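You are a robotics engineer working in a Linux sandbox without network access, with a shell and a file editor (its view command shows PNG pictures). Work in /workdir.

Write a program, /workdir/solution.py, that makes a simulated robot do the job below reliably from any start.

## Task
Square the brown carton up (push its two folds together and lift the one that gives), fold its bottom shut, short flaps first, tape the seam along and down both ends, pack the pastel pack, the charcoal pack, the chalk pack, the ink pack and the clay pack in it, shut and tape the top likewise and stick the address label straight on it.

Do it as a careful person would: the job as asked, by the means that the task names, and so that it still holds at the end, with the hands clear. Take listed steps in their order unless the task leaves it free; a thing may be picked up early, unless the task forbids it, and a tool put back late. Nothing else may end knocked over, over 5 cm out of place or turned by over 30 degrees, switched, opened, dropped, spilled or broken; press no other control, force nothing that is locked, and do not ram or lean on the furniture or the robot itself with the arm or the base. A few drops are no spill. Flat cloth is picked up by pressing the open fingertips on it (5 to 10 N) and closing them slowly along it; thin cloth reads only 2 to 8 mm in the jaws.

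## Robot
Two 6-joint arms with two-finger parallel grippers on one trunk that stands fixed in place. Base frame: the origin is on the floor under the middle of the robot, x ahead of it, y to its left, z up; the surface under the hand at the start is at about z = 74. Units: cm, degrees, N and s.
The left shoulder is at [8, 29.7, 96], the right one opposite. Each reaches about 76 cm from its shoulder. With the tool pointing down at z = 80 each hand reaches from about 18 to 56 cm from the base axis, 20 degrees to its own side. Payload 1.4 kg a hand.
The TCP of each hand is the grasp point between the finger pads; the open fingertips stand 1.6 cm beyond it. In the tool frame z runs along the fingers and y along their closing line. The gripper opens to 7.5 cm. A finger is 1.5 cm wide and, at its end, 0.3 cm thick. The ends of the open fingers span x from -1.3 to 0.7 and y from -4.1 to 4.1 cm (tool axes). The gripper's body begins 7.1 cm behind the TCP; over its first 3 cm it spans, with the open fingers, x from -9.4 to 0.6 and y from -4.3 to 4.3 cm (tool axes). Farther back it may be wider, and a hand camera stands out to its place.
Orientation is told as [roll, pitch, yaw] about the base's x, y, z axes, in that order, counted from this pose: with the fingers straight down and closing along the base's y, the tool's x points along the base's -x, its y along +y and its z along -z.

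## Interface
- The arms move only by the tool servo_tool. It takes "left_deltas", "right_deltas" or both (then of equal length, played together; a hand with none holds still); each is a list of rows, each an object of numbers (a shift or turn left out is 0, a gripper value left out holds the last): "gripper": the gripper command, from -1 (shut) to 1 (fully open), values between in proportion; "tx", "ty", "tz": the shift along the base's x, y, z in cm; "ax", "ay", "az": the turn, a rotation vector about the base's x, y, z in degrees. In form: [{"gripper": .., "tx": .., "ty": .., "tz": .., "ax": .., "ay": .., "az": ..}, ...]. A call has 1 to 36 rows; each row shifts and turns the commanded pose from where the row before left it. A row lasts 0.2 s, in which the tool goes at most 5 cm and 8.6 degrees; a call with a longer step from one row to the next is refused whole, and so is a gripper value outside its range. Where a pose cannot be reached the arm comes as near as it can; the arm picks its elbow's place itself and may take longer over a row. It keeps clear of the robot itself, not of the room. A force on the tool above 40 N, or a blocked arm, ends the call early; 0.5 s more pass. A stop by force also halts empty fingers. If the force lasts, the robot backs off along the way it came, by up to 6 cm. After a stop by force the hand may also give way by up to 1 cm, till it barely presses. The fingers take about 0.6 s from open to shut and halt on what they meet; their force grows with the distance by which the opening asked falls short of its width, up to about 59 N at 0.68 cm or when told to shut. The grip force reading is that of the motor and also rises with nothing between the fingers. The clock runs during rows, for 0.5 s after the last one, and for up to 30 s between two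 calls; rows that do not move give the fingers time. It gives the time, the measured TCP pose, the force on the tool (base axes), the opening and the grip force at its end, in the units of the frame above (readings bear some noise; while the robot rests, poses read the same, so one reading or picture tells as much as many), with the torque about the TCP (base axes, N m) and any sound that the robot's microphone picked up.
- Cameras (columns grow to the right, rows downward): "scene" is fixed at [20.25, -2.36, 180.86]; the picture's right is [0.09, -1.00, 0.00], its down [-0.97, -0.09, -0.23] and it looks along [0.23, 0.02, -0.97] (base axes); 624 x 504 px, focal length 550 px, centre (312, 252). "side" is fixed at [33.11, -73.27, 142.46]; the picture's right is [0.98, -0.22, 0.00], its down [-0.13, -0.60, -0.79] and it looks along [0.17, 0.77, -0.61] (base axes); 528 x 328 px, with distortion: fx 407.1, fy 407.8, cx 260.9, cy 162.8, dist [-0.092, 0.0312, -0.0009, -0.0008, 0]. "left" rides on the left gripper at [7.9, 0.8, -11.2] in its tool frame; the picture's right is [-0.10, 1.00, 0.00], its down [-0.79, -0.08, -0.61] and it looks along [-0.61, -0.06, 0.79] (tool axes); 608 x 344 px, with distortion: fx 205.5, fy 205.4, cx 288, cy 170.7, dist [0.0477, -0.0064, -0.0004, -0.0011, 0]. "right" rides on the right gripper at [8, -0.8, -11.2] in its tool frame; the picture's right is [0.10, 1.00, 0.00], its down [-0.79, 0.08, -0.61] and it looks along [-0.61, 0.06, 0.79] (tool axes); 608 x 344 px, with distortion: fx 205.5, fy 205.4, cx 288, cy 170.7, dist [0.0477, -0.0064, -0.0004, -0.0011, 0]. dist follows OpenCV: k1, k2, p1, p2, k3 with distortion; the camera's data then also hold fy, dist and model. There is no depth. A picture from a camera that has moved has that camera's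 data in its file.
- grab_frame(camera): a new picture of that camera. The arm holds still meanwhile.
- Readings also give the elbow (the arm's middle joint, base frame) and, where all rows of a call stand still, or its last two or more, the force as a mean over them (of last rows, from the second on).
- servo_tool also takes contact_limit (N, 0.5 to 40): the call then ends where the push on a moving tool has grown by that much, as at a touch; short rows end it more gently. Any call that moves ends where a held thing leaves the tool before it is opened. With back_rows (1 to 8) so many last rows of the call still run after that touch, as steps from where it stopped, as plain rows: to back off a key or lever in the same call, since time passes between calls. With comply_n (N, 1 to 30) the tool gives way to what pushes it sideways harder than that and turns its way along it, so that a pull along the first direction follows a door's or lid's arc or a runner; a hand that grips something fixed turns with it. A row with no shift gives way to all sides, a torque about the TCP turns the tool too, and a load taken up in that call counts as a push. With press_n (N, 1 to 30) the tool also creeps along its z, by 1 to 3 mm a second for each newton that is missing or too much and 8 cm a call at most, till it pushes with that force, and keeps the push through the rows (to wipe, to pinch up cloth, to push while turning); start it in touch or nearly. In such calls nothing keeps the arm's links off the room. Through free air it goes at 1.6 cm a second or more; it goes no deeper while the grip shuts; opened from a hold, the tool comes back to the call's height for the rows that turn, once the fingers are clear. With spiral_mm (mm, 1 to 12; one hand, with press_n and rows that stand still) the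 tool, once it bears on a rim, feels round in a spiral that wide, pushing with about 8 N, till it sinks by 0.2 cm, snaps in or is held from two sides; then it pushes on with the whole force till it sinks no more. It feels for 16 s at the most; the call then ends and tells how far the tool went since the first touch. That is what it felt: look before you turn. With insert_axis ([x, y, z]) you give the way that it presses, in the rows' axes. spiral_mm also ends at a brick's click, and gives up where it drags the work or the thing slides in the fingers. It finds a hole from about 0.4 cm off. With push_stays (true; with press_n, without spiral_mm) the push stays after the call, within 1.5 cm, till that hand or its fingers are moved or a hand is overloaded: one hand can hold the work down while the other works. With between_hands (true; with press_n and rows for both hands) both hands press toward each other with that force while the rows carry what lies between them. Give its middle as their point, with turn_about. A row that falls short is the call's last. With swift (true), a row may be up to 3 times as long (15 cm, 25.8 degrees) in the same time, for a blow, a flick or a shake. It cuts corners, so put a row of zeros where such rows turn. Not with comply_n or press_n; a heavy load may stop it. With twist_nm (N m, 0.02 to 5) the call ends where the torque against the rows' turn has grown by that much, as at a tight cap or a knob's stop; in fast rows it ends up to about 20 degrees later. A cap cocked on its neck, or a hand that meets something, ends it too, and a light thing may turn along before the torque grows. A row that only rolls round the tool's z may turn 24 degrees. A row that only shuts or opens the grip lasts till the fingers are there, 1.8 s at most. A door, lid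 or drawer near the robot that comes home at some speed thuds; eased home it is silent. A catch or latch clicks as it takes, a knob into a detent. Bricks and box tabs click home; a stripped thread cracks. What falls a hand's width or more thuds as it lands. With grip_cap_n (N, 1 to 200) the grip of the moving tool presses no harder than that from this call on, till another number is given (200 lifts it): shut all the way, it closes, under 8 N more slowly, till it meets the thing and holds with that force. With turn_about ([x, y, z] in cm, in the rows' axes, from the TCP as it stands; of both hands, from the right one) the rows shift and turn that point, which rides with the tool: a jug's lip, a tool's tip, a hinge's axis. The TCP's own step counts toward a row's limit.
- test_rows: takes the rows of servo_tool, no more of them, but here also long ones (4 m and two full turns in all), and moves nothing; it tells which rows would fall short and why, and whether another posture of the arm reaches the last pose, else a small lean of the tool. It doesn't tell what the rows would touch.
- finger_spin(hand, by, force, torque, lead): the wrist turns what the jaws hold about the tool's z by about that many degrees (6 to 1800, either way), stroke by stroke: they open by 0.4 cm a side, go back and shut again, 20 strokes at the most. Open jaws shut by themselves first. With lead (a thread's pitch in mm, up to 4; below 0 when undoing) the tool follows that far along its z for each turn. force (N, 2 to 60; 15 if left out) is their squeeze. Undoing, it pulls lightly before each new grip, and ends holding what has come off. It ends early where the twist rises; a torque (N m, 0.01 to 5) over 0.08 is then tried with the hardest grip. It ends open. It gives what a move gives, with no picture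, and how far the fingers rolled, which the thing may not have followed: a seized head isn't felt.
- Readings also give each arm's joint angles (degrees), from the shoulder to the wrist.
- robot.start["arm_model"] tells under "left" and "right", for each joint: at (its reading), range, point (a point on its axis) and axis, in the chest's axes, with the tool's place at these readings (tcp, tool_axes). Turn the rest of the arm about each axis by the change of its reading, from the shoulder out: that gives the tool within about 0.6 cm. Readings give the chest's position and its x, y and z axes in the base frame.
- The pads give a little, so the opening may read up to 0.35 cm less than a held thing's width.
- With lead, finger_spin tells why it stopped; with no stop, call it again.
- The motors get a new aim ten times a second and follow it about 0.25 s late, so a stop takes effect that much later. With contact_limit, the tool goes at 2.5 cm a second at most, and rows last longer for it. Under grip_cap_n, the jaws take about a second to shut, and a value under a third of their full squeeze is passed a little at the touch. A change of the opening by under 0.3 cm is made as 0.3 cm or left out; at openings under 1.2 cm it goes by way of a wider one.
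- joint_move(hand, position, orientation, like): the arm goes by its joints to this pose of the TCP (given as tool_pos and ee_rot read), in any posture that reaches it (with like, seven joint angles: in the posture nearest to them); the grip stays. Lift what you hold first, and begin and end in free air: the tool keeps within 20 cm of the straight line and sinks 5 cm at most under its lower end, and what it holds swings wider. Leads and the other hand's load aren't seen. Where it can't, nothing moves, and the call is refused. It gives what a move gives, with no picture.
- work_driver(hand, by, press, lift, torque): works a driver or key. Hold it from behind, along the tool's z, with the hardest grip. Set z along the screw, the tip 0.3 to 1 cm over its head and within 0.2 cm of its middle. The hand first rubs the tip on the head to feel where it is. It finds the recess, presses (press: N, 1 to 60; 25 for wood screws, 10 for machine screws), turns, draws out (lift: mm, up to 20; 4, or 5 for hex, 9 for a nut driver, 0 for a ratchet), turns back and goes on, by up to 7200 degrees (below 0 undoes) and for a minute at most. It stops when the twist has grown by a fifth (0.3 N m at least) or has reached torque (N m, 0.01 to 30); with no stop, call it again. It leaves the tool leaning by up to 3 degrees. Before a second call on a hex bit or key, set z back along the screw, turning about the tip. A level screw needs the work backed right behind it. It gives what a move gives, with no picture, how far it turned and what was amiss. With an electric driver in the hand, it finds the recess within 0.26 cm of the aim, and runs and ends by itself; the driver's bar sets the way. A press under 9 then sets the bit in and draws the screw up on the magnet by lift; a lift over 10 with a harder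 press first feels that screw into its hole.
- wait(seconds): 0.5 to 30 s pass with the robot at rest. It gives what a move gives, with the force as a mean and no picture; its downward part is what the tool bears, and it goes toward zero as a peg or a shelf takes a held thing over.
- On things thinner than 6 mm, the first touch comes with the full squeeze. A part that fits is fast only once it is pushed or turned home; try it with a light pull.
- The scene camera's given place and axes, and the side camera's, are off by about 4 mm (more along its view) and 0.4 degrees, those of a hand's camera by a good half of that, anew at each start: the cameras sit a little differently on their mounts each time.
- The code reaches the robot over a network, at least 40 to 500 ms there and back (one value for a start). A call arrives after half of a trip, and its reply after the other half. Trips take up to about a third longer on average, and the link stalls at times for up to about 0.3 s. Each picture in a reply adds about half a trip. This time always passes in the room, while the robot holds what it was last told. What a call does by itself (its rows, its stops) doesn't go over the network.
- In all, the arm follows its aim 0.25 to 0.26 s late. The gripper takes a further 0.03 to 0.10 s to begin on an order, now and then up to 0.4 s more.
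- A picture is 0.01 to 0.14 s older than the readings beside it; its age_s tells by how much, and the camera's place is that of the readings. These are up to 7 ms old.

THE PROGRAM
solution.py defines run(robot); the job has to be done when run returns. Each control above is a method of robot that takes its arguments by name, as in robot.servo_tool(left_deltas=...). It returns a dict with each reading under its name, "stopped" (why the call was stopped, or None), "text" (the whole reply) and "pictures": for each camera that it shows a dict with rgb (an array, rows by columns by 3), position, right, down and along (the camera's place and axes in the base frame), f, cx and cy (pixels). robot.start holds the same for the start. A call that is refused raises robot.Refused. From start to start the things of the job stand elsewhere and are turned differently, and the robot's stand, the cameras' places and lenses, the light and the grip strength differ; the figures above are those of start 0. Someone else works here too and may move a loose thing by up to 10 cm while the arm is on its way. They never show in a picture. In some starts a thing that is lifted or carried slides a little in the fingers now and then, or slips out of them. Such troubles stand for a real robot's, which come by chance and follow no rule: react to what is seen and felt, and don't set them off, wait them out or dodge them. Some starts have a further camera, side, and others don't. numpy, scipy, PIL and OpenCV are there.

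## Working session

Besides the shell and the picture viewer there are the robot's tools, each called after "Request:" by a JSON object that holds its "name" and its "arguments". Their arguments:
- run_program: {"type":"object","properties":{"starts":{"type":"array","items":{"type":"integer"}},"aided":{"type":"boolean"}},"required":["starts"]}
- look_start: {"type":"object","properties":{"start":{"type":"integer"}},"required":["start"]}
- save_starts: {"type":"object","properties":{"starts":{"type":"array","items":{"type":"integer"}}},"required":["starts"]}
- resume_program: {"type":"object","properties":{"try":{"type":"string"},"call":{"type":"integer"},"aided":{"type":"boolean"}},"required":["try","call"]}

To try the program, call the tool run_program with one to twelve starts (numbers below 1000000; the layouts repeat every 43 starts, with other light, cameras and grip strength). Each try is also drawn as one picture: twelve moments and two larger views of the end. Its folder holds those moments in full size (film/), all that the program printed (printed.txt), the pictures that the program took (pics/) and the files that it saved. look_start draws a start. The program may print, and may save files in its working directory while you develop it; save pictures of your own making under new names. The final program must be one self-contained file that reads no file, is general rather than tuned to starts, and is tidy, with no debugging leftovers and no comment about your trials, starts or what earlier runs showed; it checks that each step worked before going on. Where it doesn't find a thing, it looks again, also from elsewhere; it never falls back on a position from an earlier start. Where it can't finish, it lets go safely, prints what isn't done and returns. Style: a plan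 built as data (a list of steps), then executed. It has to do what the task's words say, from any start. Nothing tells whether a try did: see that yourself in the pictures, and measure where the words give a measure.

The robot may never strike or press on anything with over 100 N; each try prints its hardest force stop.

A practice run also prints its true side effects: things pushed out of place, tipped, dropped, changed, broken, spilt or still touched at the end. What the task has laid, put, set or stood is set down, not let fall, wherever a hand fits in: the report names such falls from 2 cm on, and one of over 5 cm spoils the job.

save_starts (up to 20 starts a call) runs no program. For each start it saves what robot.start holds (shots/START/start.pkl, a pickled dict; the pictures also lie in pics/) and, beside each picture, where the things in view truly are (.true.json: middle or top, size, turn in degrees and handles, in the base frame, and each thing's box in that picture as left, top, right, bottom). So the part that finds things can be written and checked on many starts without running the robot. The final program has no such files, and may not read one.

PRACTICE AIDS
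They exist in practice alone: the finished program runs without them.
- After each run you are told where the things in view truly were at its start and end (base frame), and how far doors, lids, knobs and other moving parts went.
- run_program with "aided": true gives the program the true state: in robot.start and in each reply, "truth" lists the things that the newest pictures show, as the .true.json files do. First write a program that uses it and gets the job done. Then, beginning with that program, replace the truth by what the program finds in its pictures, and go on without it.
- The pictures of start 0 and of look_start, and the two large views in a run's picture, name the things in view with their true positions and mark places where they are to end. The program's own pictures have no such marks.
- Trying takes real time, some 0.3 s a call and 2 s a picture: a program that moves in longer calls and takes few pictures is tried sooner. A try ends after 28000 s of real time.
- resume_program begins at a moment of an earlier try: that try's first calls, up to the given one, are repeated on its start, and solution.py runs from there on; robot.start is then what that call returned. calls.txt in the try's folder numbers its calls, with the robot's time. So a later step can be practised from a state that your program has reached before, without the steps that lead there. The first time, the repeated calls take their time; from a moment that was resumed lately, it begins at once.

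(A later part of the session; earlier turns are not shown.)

```bash
cd /workdir; sed -n 520,1050p solution.py
```

```text
class View:
    """A picture sorted into colours, with the robot's own arms blanked."""

    def __init__(self, picture, rig=None, correction=UNMOVED):
        rotation = Rotation.from_matrix(np.array([picture[name] for name in ("right", "down", "along")]).T).as_matrix()
        self.origin, self.axes = compose(correction, (vec(*picture["position"]), rotation))
        self.focal = vec(picture["f"], picture.get("fy", picture["f"]))
        self.centre = vec(picture["cx"], picture["cy"])
        self.rgb = picture["rgb"]
        if "dist" in picture:
            matrix = np.array([(self.focal[0], 0, self.centre[0]), (0, self.focal[1], self.centre[1]), (0, 0, 1)])
            self.rgb = cv2.undistort(self.rgb, matrix, vec(*picture["dist"]))
        self.colours = colour_map(self.rgb)
        hidden = (self.rgb.max(-1) == 0).astype(np.uint8) if "dist" in picture else np.zeros_like(self.colours)
        for hand in SIDE if rig else ():
            pose = rig.pose(hand)
            hidden |= self.outline(hand_parts(pose, rig.width(hand)))
            if norm(pose[0] - self.origin) > 15:
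                centres, radii = arm_balls(hand, inverse(hand, *pose)[0], hand_balls(0)[-4:])
                for pixel, depth, radius in zip(self.project(centres), self.depth(centres), radii + 1):
                    if depth > radius:
                        cv2.circle(hidden, tuple(pixel.astype(int).tolist()), int(self.focal[0] * radius / depth), 1, -1)
        self.colours[hidden > 0] = HIDDEN

    def depth(self, points):
        return (points - self.origin) @ self.axes[:, 2]

    def project(self, points):
        local = (points - self.origin) @ self.axes
        return self.centre + self.focal * np.clip(local[..., :2] / np.maximum(local[..., 2:], 0.5), -20, 20)

    def on_level(self, pixels, z):
        """Where the sight lines of pixels meet a height."""
        rays = np.concatenate([(pixels - self.centre) / self.focal, np.ones_like(pixels[..., :1])], -1) @ self.axes.T
        return self.origin + rays * (z - self.origin[2]) / np.minimum(rays[..., 2:], -1e-3)

    def weights(self, other=0.0, **weights):
        return colour_weights(other, **weights)[self.colours]

    def colour_at(self, points):
        pixels = self.project(points).round().astype(int)
        inside = ((pixels >= 0) & (pixels < self.colours.shape[::-1])).all(-1)
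        pixels = pixels * inside[..., None]
        return np.array(COLOURS)[np.where(inside, self.colours[pixels[..., 1], pixels[..., 0]], HIDDEN)]

    def outline(self, parts, paints=repeat(1)):
        """The pixels that convex sets of points cover, each painted over those before it."""
        mask = np.zeros_like(self.colours)
        for part, paint in zip(parts, paints):
            if self.depth(part).max() > 1:
                cv2.fillConvexPoly(mask, cv2.convexHull((self.project(part) * 16).round().astype(np.int32)), paint, shift=4)
        return mask

    def blank(self, *solids):
        self.colours[self.outline([corners(solid) for solid in solids]) > 0] = HIDDEN

    def share(self, parts, *colours):
        """The part of an outline's visible pixels that has one of these colours, and their number."""
        seen = self.colours[(self.outline(parts) > 0) & (self.colours != HIDDEN)]
        return np.isin(seen, [COLOURS.index(name) for name in colours]).sum() / max(len(seen), 1), len(seen)

    def patches(self, z, least, *colours):
        """The points, at a height, of each patch of these colours that covers so many square cm; largest first."""
        mask = np.isin(self.colours, [COLOURS.index(name) for name in colours]).astype(np.uint8)
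        mask = cv2.morphologyEx(cv2.morphologyEx(mask, cv2.MORPH_OPEN, np.ones((2, 2))), cv2.MORPH_CLOSE, np.ones((3, 3)))
        _, labels, stats, _ = cv2.connectedComponentsWithStats(mask)
        found = []
        for label in 1 + np.flatnonzero(stats[1:, 4] > 12):
            points = self.on_level(np.argwhere(labels == label)[:, ::-1].astype(float), z)
            area = np.sum(self.depth(points) ** 3) / self.focal.prod() / (self.origin[2] - z)
            if area > least:
                found.append((area, points))
        return [points for _, points in sorted(found, key=lambda item: -item[0])]

    def spots(self, z, apart, *colours):
        """The thickest spots of these colours, at a height and so far apart."""
        mask = np.isin(self.colours, [COLOURS.index(name) for name in colours]).astype(np.uint8)
        thickness = cv2.distanceTransform(cv2.morphologyEx(mask, cv2.MORPH_CLOSE, np.ones((2, 2))), cv2.DIST_L2, 5)
        rows, columns = np.nonzero((thickness >= cv2.dilate(thickness, np.ones((7, 7)))) & (thickness > 1.5))
        points = self.on_level(np.stack([columns, rows], -1).astype(float), z)
        sizes, found = thickness[rows, columns] * self.depth(points) / self.focal[0], []
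        for i in np.argsort(-sizes):
            if 0.45 < sizes[i] < 5 and all(norm(points[i, :2] - other) > apart for other in found):
                found.append(points[i, :2])
        return found

    def fit(self, layers, starts, steps, doubt=lambda values: 0):
        """The values with which a shape best covers its colours.

        Each layer is a function from values to convex parts, with a weight for each pixel.
        """
        def cost(values):
            return doubt(values) - sum(cv2.sumElems(cv2.copyTo(weights, self.outline(shape(values))))[0] for shape, weights in layers)

        return descend(cost, starts, steps)

# ---------------------------------------------------------------- the things; a place is (x, y, yaw)

PACKS = {"pastel": ("orange", vec(8.5, 5.6, 2.4)), "charcoal": ("dark", vec(10, 4, 2.2)),
         "chalk": ("green", vec(8.2, 5.2, 2.8)), "ink": ("blue", vec(6.2, 4.2, 4)), "clay": ("red", vec(7, 4.5, 2.4))}
LABEL, LABEL_Z = vec(11.4, 7.6, 0), 81.5
GUN_Z, ROLL, ROLLER, GUN_WEIGHT_AT = 76.9, vec(13, 2.6, 0), vec(23.5, -3.5, 0), vec(11, 1, 0)
HANDLE = block((0.3, 0, 0), (6.3, 1.15, 1.6))
HALF_LONG, HALF_SHORT, FLAP = 11.2, 7.7, 7.5
FLAPS = ("left", "right", "near", "far")
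BOTTOM_UP, UPRIGHT, LID = 91.3, 83.9, 0.55  # the heights of the upper short flaps' creases, and of the shut lid over them


def on(place, local, z=0):
    """Points given in a place's own axes, their heights counted from z."""
    return vec(place[0], place[1], z) + np.asarray(local) @ turn(Z, place[2]).T


def standing(place, size, floor=TABLE):
    return block((place[0], place[1], floor + size[2] / 2), vec(*size) / 2, turn(Z, place[2]))


def disc(centre, radius, low, high):
    return np.array([centre + vec(radius * cos(a), radius * sin(a), z) for a in range(0, 360, 20) for z in (low, high)])


def flat_panels(place):
    panels = ((7.5, 22, 25.3, 0.2), (-11, 15, 24.5, 0.4), (11, 15, 24.5, 0.8), (-7.5, 22, 25.3, 1.1))
    return [block(on(place, (s, 0, up), TABLE), (long / 2, wide / 2, 0.18), turn(Z, place[2])) for s, long, wide, up in panels]


def flat_shape(place):
    return [corners(panel) for panel in flat_panels(place)]


def gun_handle(place):
    return [on(place, corners(HANDLE), GUN_Z), on(place, disc(ROLL, 3.6, 2.7, 2.8), GUN_Z)]


def gun_roll(place):
    return [on(place, disc(ROLL, 5.3, -2.4, 2.4), GUN_Z)]


def gun_pose(place):
    """The place of a gun that does not lie flat goes on with its rise, its pitch and its roll."""
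    x, y, yaw, rise, pitch, roll = (*place, 0, 0, 0)[:6]
    return vec(x, y, GUN_Z + rise), Rotation.from_euler("ZYX", (yaw, pitch, roll), degrees=True).as_matrix()


def prism(outline, low, high):
    return np.array([(x, y, z) for x, y in outline for z in (low, high)])


STEEL, HUB, TAPE, GRIP = 1, 2, 3, 4
GUN_PARTS = [(prism([(5.5, -1.8), (5.5, 3.8), (16, 3.8), (23.7, -3.3), (23, -4.4)], -2.9, -2.6), STEEL), (disc(ROLL, 3.6, -2.5, -2.4), HUB),
             (prism([(18, 4), (18, 3), (24.7, -3.5), (23.5, -4.7)], -2.4, 2.4), TAPE), (disc(ROLL, 5.3, -2.4, 2.4), TAPE),
             (corners(HANDLE), GRIP), (disc(ROLL, 3.6, 2.4, 2.7), HUB)]
RED = colour_weights(-1.5, red=2, orange=-0.5)
PAINT_WEIGHTS = np.array([0 * RED, colour_weights(-0.7, grey=0.3, white=0.2, dark=0.2), RED, colour_weights(-1, orange=1, brown=0.1, yellow=-0.4), RED])


def gun_shape(pose):
    return [pose[0] + part @ pose[1].T for part, _ in GUN_PARTS]


def gun_over_table(place):
    return min(part[:, 2].min() for part in gun_shape(gun_pose(place))) - TABLE


def gun_marks(view, pose):
    """For the pixels round a gun in this pose, the paint that should show there, and how well the colour agrees."""
    order = 1 if (view.origin - pose[0]) @ pose[1][:, 2] > 0 else -1
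    paints = view.outline(gun_shape(pose)[::order], [paint for _, paint in GUN_PARTS][::order])
    left, top, wide, high = cv2.boundingRect(paints)
    paints, colours = (image[top:top + high, left:left + wide] for image in (paints, view.colours))
    return paints * (colours != HIDDEN), PAINT_WEIGHTS[paints, colours]


def label_shape(place, z=LABEL_Z):
    return [corners(standing(place, LABEL, z))]


def middle(points):
    return points[:, :2].mean(0)


def find_flat(view, near=None):
    """The place of the flat carton; its yaw runs along its length, to the left."""
    weights = view.weights(brown=1, mat=-1)
    spots = [near[:2]] if near is not None else [middle(p) for p in view.patches(TABLE, 60, "brown") if middle(p)[0] < 70]
    starts = [(x + dx, y + dy, yaw) for x, y in spots[:3] for dx in (-4, 0, 4) for dy in (-4, 0, 4) for yaw in range(50, 131, 10)]
    if starts:
        place = view.fit([(flat_shape, weights)], starts, (2, 2, 5))
        rim = on(place, [(21.5 * side, 4 * i, 1) for side in (-1, 1) for i in range(-2, 3)]
                 + [(5 * i, 15.5 * side, 1) for side in (-1, 1) for i in range(-3, 4)], TABLE)
        if view.share(flat_shape(place), "brown")[0] > 0.85 and np.mean(view.colour_at(rim) == "brown") < 0.2:
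            return place
    return None


def axes(place):
    """The ways along the carton to its left end, and across it away from the robot."""
    return turn(Z, place[2]) @ X, turn(Z, place[2]) @ -Y


def tube_shape(place):
    """The walls of the squared carton that lies on a long side; a fourth value is the angle at its corners."""
    along, across = axes(place)
    foot = [at_height(place, TABLE) + side * HALF_LONG * along for side in (-1, 1)]
    ring = foot + [point + 2 * HALF_SHORT * (sin(place[3]) * Z + cos(place[3]) * along) for point in foot[::-1]]
    return [np.array([point + end * across for point in (ring[i - 1], ring[i]) for end in (-12.4, 12.4)]) for i in range(4)]


def carton_shape(place, crease, flaps):
    """The standing carton with its flaps folded by these angles; a fourth value is the angle at its corners."""
    a, b = turn(Z, place[2] + (90 - place[3]) / 2) @ X * HALF_LONG, turn(Z, place[2] + (90 + place[3]) / 2) @ X * HALF_SHORT
    parts, floor = [], []
    for out, edge, angle in zip((a, -a, b, -b), (b, b, a, a), (flaps[name] for name in FLAPS)):
        rim = at_height(place, crease + 0.2) + out + np.array([edge, -edge])
        inward = -unit(out - edge * (out @ edge) / (edge @ edge))
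        floor.append(rim - (crease + 0.2 - TABLE) * Z)
        parts += [np.vstack([rim, floor[-1]]), np.vstack([rim, rim + FLAP * (cos(angle) * Z + sin(angle) * inward)])]
    return parts + [np.vstack(floor)] * (crease == UPRIGHT)


def find_brown(view, shape, near, slack=4):
    """The place and corner angle with which a shape of the carton fits the picture."""
    weights = view.weights(brown=1, orange=0.5, mat=-1)
    expected, scale = np.r_[near[:3], 90], vec(1, 1, 4, slack)
    far = [middle(patch) for patch in view.patches(TABLE + 10, 80, "brown", "orange") if norm(middle(patch) - near[:2]) < 25]
    for starts in ([expected + (x, y, yaw, 0) for x in (-2, 0, 2) for y in (-2, 0, 2) for yaw in (-10, 0, 10)],
                   [(x, y, near[2] + yaw, 90) for x, y in far[:2] for yaw in range(-90, 90, 15)]):
        if starts:
            place = view.fit([(shape, weights)], starts, (1, 1, 4, 4), lambda values: 4 * np.abs((values - expected) / scale).sum())
            bare, count = view.share(shape(place), "mat")
            brown = view.share(shape(place), "brown", "orange")[0]
            if bare < 0.06 and brown > 0.55 and count > 0.15 * view.outline(shape(place)).sum():
                return place
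    return None


def find_tube(view, near):
    """The place of the squared carton, unless it leans too far or the flat carton fits the picture better."""
    def score(parts):
        return (view.weights(brown=1, mat=-1) * view.outline(parts)).sum()

    place, flat = find_brown(view, tube_shape, near, 0.5), find_flat(view, near)
    squared = place is not None and abs(place[3] - 90) < 25 and (flat is None or score(flat_shape(flat)) < 1.06 * score(tube_shape(place)))
    return place if squared else None


def find_pack(view, name, likely, floor=TABLE):
    """The place of a pack that lies flat at a height, at a spot that is likely."""
    colour, size = PACKS[name]

    def shape(place, grown=0):
        return [corners(standing(place, size + (grown, grown, 0), floor))]

    def band(place):
        return [on(place, size * [(x, y, 1) for x in (0.14, 0.42) for y in (-0.46, 0.46)], floor)]

    body = view.weights(-1, **{"grey": 0.3, "white": 0.3, "brown": -0.7, colour: 1})
    layers = [(shape, 1.3 * body), (lambda place: shape(place, 1.6), -0.3 * body), (band, view.weights(white=0.7, **{colour: -0.7}))]
    best, best_mark = None, 0.55
    for x, y in [spot for spot in view.spots(floor + size[2], 4, colour) if likely(spot)][:8]:
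        starts = [(x + d * cos(yaw), y + d * sin(yaw), yaw) for yaw in range(0, 360, 20) for d in (0, 1.5, 3)]
        place = view.fit(layers, starts, (1, 1, 8))
        (own, count), (wide, wide_count) = (view.share(shape(place, grown), colour, "white", "grey") for grown in (0, 2.4))
        spill = (wide * wide_count - own * count) / max(wide_count - count, 1)
        mark = min(own, 3 * view.share(shape(place), colour)[0], 0.2 + view.share(band(place), "white", "grey")[0],
                   1.3 * count / max(view.outline(shape(place)).sum(), 1)) - 0.6 * max(spill - 0.25, 0)
        if mark > best_mark and all(likely(on(place, (side * size[0] / 2, 0, 0))[:2]) for side in (-1, 1)):
            best, best_mark = place, mark
    return best


def find_gun(view, near=None):
    """The place of the tape gun's handle; its yaw points to the nose."""
    layers = [(gun_handle, view.weights(-1, red=1)), (gun_roll, view.weights(-1, red=0.5, orange=1, yellow=0.5, brown=0.4))]
    spots = [middle(patch) for patch in view.patches(GUN_Z + 2, 8, "red")]
    starts = [(*(spot - turn(Z, yaw)[:2] @ part), yaw) for spot in spots for part in (0 * ROLL, ROLL) for yaw in range(-180, 180, 15)]
    starts = starts if near is None else [near[:3]] + [start for start in starts if norm(near[:2] - start[:2]) < 14]
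    if starts:
        place = view.fit(layers, starts, (1, 1, 5))
        (red, count), (roll, _) = view.share(gun_handle(place)[:1], "red"), view.share(gun_roll(place), "red", "orange", "brown")
        if red > 0.7 and roll > 0.7 and count > 0.4 * view.outline(gun_handle(place)[:1]).sum() > 0:
            return place
    return None


def find_fallen_gun(view):
    """The place of a tape gun that may lie anywhere, and any way up."""
    def cost(place, worst=-2):
        height = gun_over_table(place)
        return max(15 * height, -100 * height) - np.maximum(gun_marks(view, gun_pose(place))[1], worst).sum()

    def starts(roll):
        for pitch in (-20, 0, 20):
            rise = -gun_over_table((0, 0, 0, 0, pitch, roll))
            for pixel, part, yaw in product(pixels, (0 * ROLL, ROLL + Y), range(0, 360, 15)):
                point, rotation = gun_pose((0, 0, yaw, rise, pitch, roll))
                point = point + rotation @ part
                yield (*(view.on_level(pixel, point[2]) - point)[:2], yaw, rise, pitch, roll)

    def agrees(place):
        paints, marks = gun_marks(view, gun_pose(place))
        return all(np.sum(paints == paint) > 150 and np.mean(marks[paints == paint] > 0) > least for paint, least in ((GRIP, 0.72), (TAPE, 0.55)))

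    steps = (1, 1, 6, 2, 10, 20)
    pixels = [view.project(patch.mean(0)) for patch in view.patches(GUN_Z, 5, "red") if middle(patch)[1] < 12][:3]
    fits = [descend(cost, [descend(partial(cost, worst=-0.2), starts(roll), steps)], steps) for roll in (-90, 0, 90, 180) if pixels]
    place = min(filter(agrees, fits), key=cost, default=None)
    lies_flat = place is not None and gun_pose(place)[1][2, 2] > cos(14) and place[3] < 1.5
    return find_gun(view, place) if lies_flat else place


def find_label(view, z=LABEL_Z, near=None, least=0.75):
    """The place of the address label; its yaw runs along its length."""
    weights = view.weights(-1, white=1, grey=-0.2, dark=-0.5)
    best, best_mark = None, least
    for patch in view.patches(z, 25, "white"):
        x, y = middle(patch)
        if np.ptp(patch, axis=0).max() > 20 or (norm(near[:2] - (x, y)) > 14 if near is not None else not (45 < x < 95 and -45 < y < 5)):
            continue
        place = view.fit([(lambda p: label_shape(p, z), weights)], [(x, y, yaw) for yaw in range(-90, 90, 10)], (1, 1, 5))
        rim = on(place, [(x, y, 0) for x in range(-2, 7) for y in (-4.8, 4.8)], z)
        mark = view.share(label_shape(place, z), "white", "grey")[0] - np.mean(view.colour_at(rim) == "white")
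        if mark > best_mark:
            best, best_mark = vec(place[0], place[1], wrap(place[2], 180)), mark
    return best


def find_room(view):
    """The table's front edge, and solids for the wall, its window sill, the board and the cloth."""
    patches = view.patches(TABLE, 40, "mat")
    if not patches:
        raise Failed("the table is not in view")
    mat = np.vstack([patch for patch in patches if abs(middle(patch)[1] - 5) < 50 and 15 < middle(patch)[0] < 95])
    front, left = np.percentile(mat[:, 0], 0.3), np.percentile(mat[:, 1], 99.8)
    lines = np.arange(0, 31, 3)
    ends = np.array([np.max(mat[abs(mat[:, 1] - y) < 1, 0], initial=55) for y in lines])
    slope = np.median([(ends[j] - ends[i]) / (lines[j] - lines[i]) for j in range(len(lines)) for i in range(j)])
    board = (np.median(ends - slope * lines), 0, -np.degrees(np.arctan(np.clip(slope, -0.3, 0.3))))
    right = max([y for y in range(-20, 0) if view.colour_at(on(board, (3.5, y, 0), TABLE)) == "mat"], default=-20)
    solids = {"wall": block((50, max(left, 40) + 6, 110), (90, 5, 60)), "sill": block((front - 37.5, max(left, 40), 98), (40, 5, 3)),
              "board": block(on(board, (5, right + 30, 95)), (5, 30, 21), turn(Z, board[2]))}
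    cloth = [patch for patch in view.patches(TABLE + 2, 25, "yellow") if middle(patch)[1] < -30]
    low, high = np.percentile(cloth[0], (0.5, 99.5), axis=0) if cloth else (vec(35, -70, 76), vec(65, -42, 76))
    solids["cloth"] = block((low + high) / 2, (high - low) / 2 + (0, 0, 3))
    return front, solids


def around(place, distance):
    return lambda spot: norm(spot - place[:2]) < distance


# ---------------------------------------------------------------- looking round

TIP = vec(0, 0, 1.6)
PARKED = {"left": (vec(11, 11, 99), turn(Z, -80) @ DOWN), "right": (vec(11, -47, 99), turn(Z, -80) @ DOWN)}
ASIDE = (vec(30, 28, 97), turn(Z, -40) @ DOWN)
# Joint angles, the same for both arms: high ones to search from, and unlike ones that show how far the joints are off.
LOOKOUTS = np.array([(0, 0, 82, 86, 90, 0), (25, 12, 72, 84, 90, -5), (15, -18, 100, 84, 90, 35)])
POSTURES = np.array([(-7, 41, 75, 75, 38, 0), (8, 17, 103, 34, 62, 67), (43, 24, 84, 55, 72, 89), (55, 25, 92, 68, 117, 41),
                     (20, 7, 117, 46, 91, 37), (34, -4, 134, 25, 113, -20), (29, 12, 112, 65, 95, -75), (21, 31, 77, 61, 91, -35)])
LASTING_ERRORS, PASSING_ERRORS = vec(1.5, 1.5, 1.5, 4, 2.5, 3, 2, 1.2, 0.8), vec(0.25, 0.25, 0.25, 0.6, 0.6, 0.5, 0.1, 0.1, 0.1)


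def leaning(towards, lean, roll=0):
    """Tool axes with the fingers leant from straight down towards a heading; unrolled, the camera is underneath."""
    return turn(Z, towards) @ turn(Y, -lean) @ DOWN @ turn(Z, roll)


def margin(hand, *poses):
    return inverse(hand, *stacked(poses))[1].min()


def footprint(place, size, z=TABLE + 1):
    """Points that cover a thing's outline at a height."""
    return on(place, [(x * size[0], y * size[1], 0) for x in np.linspace(-0.5, 0.5, 5) for y in (-0.5, 0, 0.5)], z)


class Job(Rig):
    """The robot with what it knows of the things."""

    def __init__(self, robot):
        super().__init__(robot)
        self.front, self.work, self.pack_taken_at, self.loosened, self.places = None, None, None, False, {}
        self.crease, self.flaps, self.anchors, self.grasp, self.skew = BOTTOM_UP, dict.fromkeys(FLAPS, 0), set(), None, 0
        self.failures, self.off_across, self.lost = 0, 0, set()
        self.solids["wall"] = block((50, 47, 110), (90, 5, 60))
        self.solids["things"] = block((60, 0, TABLE), (45, 70, 8))

    def picture(self, camera):
        return self.call("grab_frame", camera=camera)["pictures"][camera]

    def view(self, camera="scene"):
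        picture = self.picture(camera)
        return View(picture, self, compose(self.pose(camera), undo(self.read_pose(camera))) if camera in SIDE else UNMOVED)

    def views(self, name):
        """Looks at a thing: first as the arms are, then with them out of the way, then from elsewhere."""
        yield self.view()
        self.park(*[hand for hand in SIDE if not self.held[hand]])
        yield self.view()
        if "side" in self.robot.start["pictures"]:
            yield self.view("side")
        hand = "right" if name in ("gun", "label") else "left"
        for q in LOOKOUTS:
            if not self.held[hand] and self.clearance(hand, q) > 2:
                self.travel(hand, forward(hand, q)[:2], hold=2)
                yield self.view(hand)

    def park(self, *hands):
        for hand in hands:
            if norm(self.aim[hand][0] - PARKED[hand][0]) > 3:
                self.travel(hand, PARKED[hand])

    def room(self, hand, poses, width=0, ignore=()):
        """The least joint margin and the least gap of an arm at these poses."""
        q, margins = inverse(hand, *stacked(poses))
        return margins.min(), self.clearance(hand, q, width, ignore, other=False).min() if margins.min() > 0 else 0

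    def gap(self, points, *ignore):
        return min(block_distance(solid, points).min() for name, solid in self.solids.items() if not name.startswith(("table", *ignore)))

    def note(self, name, place):
        """Keeps a thing's place, and its bulk as something to keep clear of."""
        self.places[name] = place
        self.lost.discard(name)
        if name in PACKS:
            self.solids[name] = standing(place, PACKS[name][1])
        elif name == "flat":
            self.solids["carton"] = standing(place, (37.5, 25, 1.2))
        elif name == "tube":
            self.solids["carton"] = standing(place, (23.5, 25, 15.8))
        elif name == "carton":
            self.solids["carton"] = standing(place, (22.8, 15.8, self.crease + LID - TABLE + max(FLAP * cos(min(self.flaps.values())), 1.2)))
        elif name == "label":
            self.solids["feeder"] = standing((*on(place, (2.6, 0, 0))[:2], place[2]), (12, 12, LABEL_Z - TABLE))
        elif name == "gun":
            bulk = {"handle": block(X, (7, 1.2, 1.6)), "nose": block((21, -2, 0), (3.75, 2.75, 2.9)), "plate": block((11, 1, -2.75), (5.5, 2.8, 0.2)),
                    **{f"roll {yaw}": block(ROLL, (4.9, 2.8, 2.7), turn(Z, yaw)) for yaw in (0, 60, 120)}}
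            self.solids.update({f"gun {part}": (*compose(gun_pose(place), solid), solid[2]) for part, solid in bulk.items()})

    def forget(self, name):
        self.solids = {key: solid for key, solid in self.solids.items() if not key.startswith(name)}

    def on_table(self, spot):
        return self.front < spot[0] < self.front + 55 and -25 < spot[1] < 55 and all(
            block_distance(self.solids[name], at_height(spot, TABLE + 2)) > -1 for name in ("wall", "board", "carton") if name in self.solids)

    def seek(self, view, name):
        """Looks for a thing in one picture, and notes it. Tells whether it was seen."""
        if name in PACKS:
            view.blank(*[(centre, rotation, half + 0.8) for key, (centre, rotation, half) in self.solids.items() if key.startswith(("feeder", "gun"))])
            place = find_pack(view, name, self.on_table)
        elif name == "tube":
            place = find_tube(view, self.places[name])
        elif name == "carton":
            view.blank(*[block(self.spot("right", ball[:3]), [ball[3] + 0.5] * 3) for ball in self.load["right"]])
            place = find_brown(view, lambda values: carton_shape(values, self.crease, self.flaps), self.places[name])
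        elif name == "label":
            place = find_label(view, least=0.88 - 0.15 * self.failures)
        elif name == "gun" and (name in self.lost or len(self.places.get(name, ())) > 3):
            place = find_fallen_gun(view)
        else:
            place = {"flat": find_flat, "gun": find_gun}[name](view, self.places.get(name))
        if place is not None:
            self.note(name, place)
        return place is not None

    def find(self, name):
        if not any(self.seek(view, name) for view in self.views(name)):
            self.lost.add(name)
            raise Failed(f"the {name} is nowhere to be seen")
        return self.places[name]

    def seek_near(self, name):
        """Looks at a pack with the left hand's camera, else from elsewhere. Tells how far it is from where it was."""
        known, here = self.places[name], self.aim["left"]
        place = find_pack(self.view("left"), name, lambda spot: around(known, 18)(spot) and self.on_table(spot))
        if place is None:
            self.park("left")
            place = self.find(name)
            self.travel("left", here, hold=1)
        self.note(name, place)
        return norm((place - known)[:2])

    def moved(self, name, by=1.5):
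        """Looks again as the arms are, and tells whether a thing is no longer where it was."""
        known = self.places[name]
        return self.seek(self.view(), name) and max(norm(self.places[name][:2] - known[:2]), abs(self.places[name][2] - known[2]) / 5) > by


class Sighting:
    """A hand camera's picture, which tells how far the outlines of things on the mat lie from where they should."""

    def __init__(self, hand, pose, view):
        self.hand, self.view, self.q = hand, view, inverse(hand, *pose)[0]
        self.mount = compose(undo(pose), (view.origin, view.axes))
        mat, hidden = (view.colours == COLOURS.index("mat")).astype(np.uint8), view.colours == HIDDEN
        mat = cv2.morphologyEx(cv2.morphologyEx(mat, cv2.MORPH_OPEN, np.ones((3, 3))), cv2.MORPH_CLOSE, np.ones((3, 3)))
        hidden[[0, -1]] = hidden[:, [0, -1]] = True
        mat = mat[tuple(distance_transform_edt(hidden, return_indices=True)[1])] > 0
        self.inside = cv2.GaussianBlur(np.where(mat, distance_transform_edt(mat) - 0.5, 0.5 - distance_transform_edt(~mat)), (0, 0), 1)
        self.free = distance_transform_edt(~hidden)

    def sample(self, image, points, errors):
        """A picture's values at points, for an arm with these errors."""
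        self.view.origin, self.view.axes = compose(truly(self.hand, self.q, errors), self.mount)
        return map_coordinates(image, self.view.project(points).T[::-1], order=1, mode="nearest")

    def misses(self, solids, errors):
        """How far inside the mat the solids' outlines lie, in pixels, and how that grows with each error."""
        parts = [corners(solid) for solid in solids]
        points = np.vstack([np.linspace(part[i], part[i ^ bit], int(norm(part[i] - part[i ^ bit]) / 1.2) + 2)[1:-1]
                            for part in parts for i in range(8) for bit in (1, 2, 4) if i & bit])
        points = points[(self.sample(self.free, points, errors) > 3) & (self.view.depth(points) > 3)]
        points = points[self.sample(cv2.distanceTransform(self.view.outline(parts), cv2.DIST_L2, 3), points, errors) < 1.1]
        slopes = [self.sample(self.inside, points, errors + step) - self.sample(self.inside, points, errors - step) for step in np.eye(9) / 10]
        return self.sample(self.inside, points, errors), 5 * np.array(slopes).T


def fit_errors(sightings, flat, packs):
    """How far an arm's joints and place are off, and the share of the outlines that then fits.

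    Each posture has errors of its own besides, from play and sag.
    """
    spread = np.r_[LASTING_ERRORS, np.tile(PASSING_ERRORS, len(sightings))]
    values, pick = np.zeros(len(spread)), np.eye(len(spread)).reshape(-1, 9, len(spread))
    for scale in np.geomspace(40, 1, 24):
        normal, pull, fitting = np.diag(spread ** -2), -values / spread ** 2, []
        for each, mix in zip(sightings, pick[0] + pick[1:]):
```

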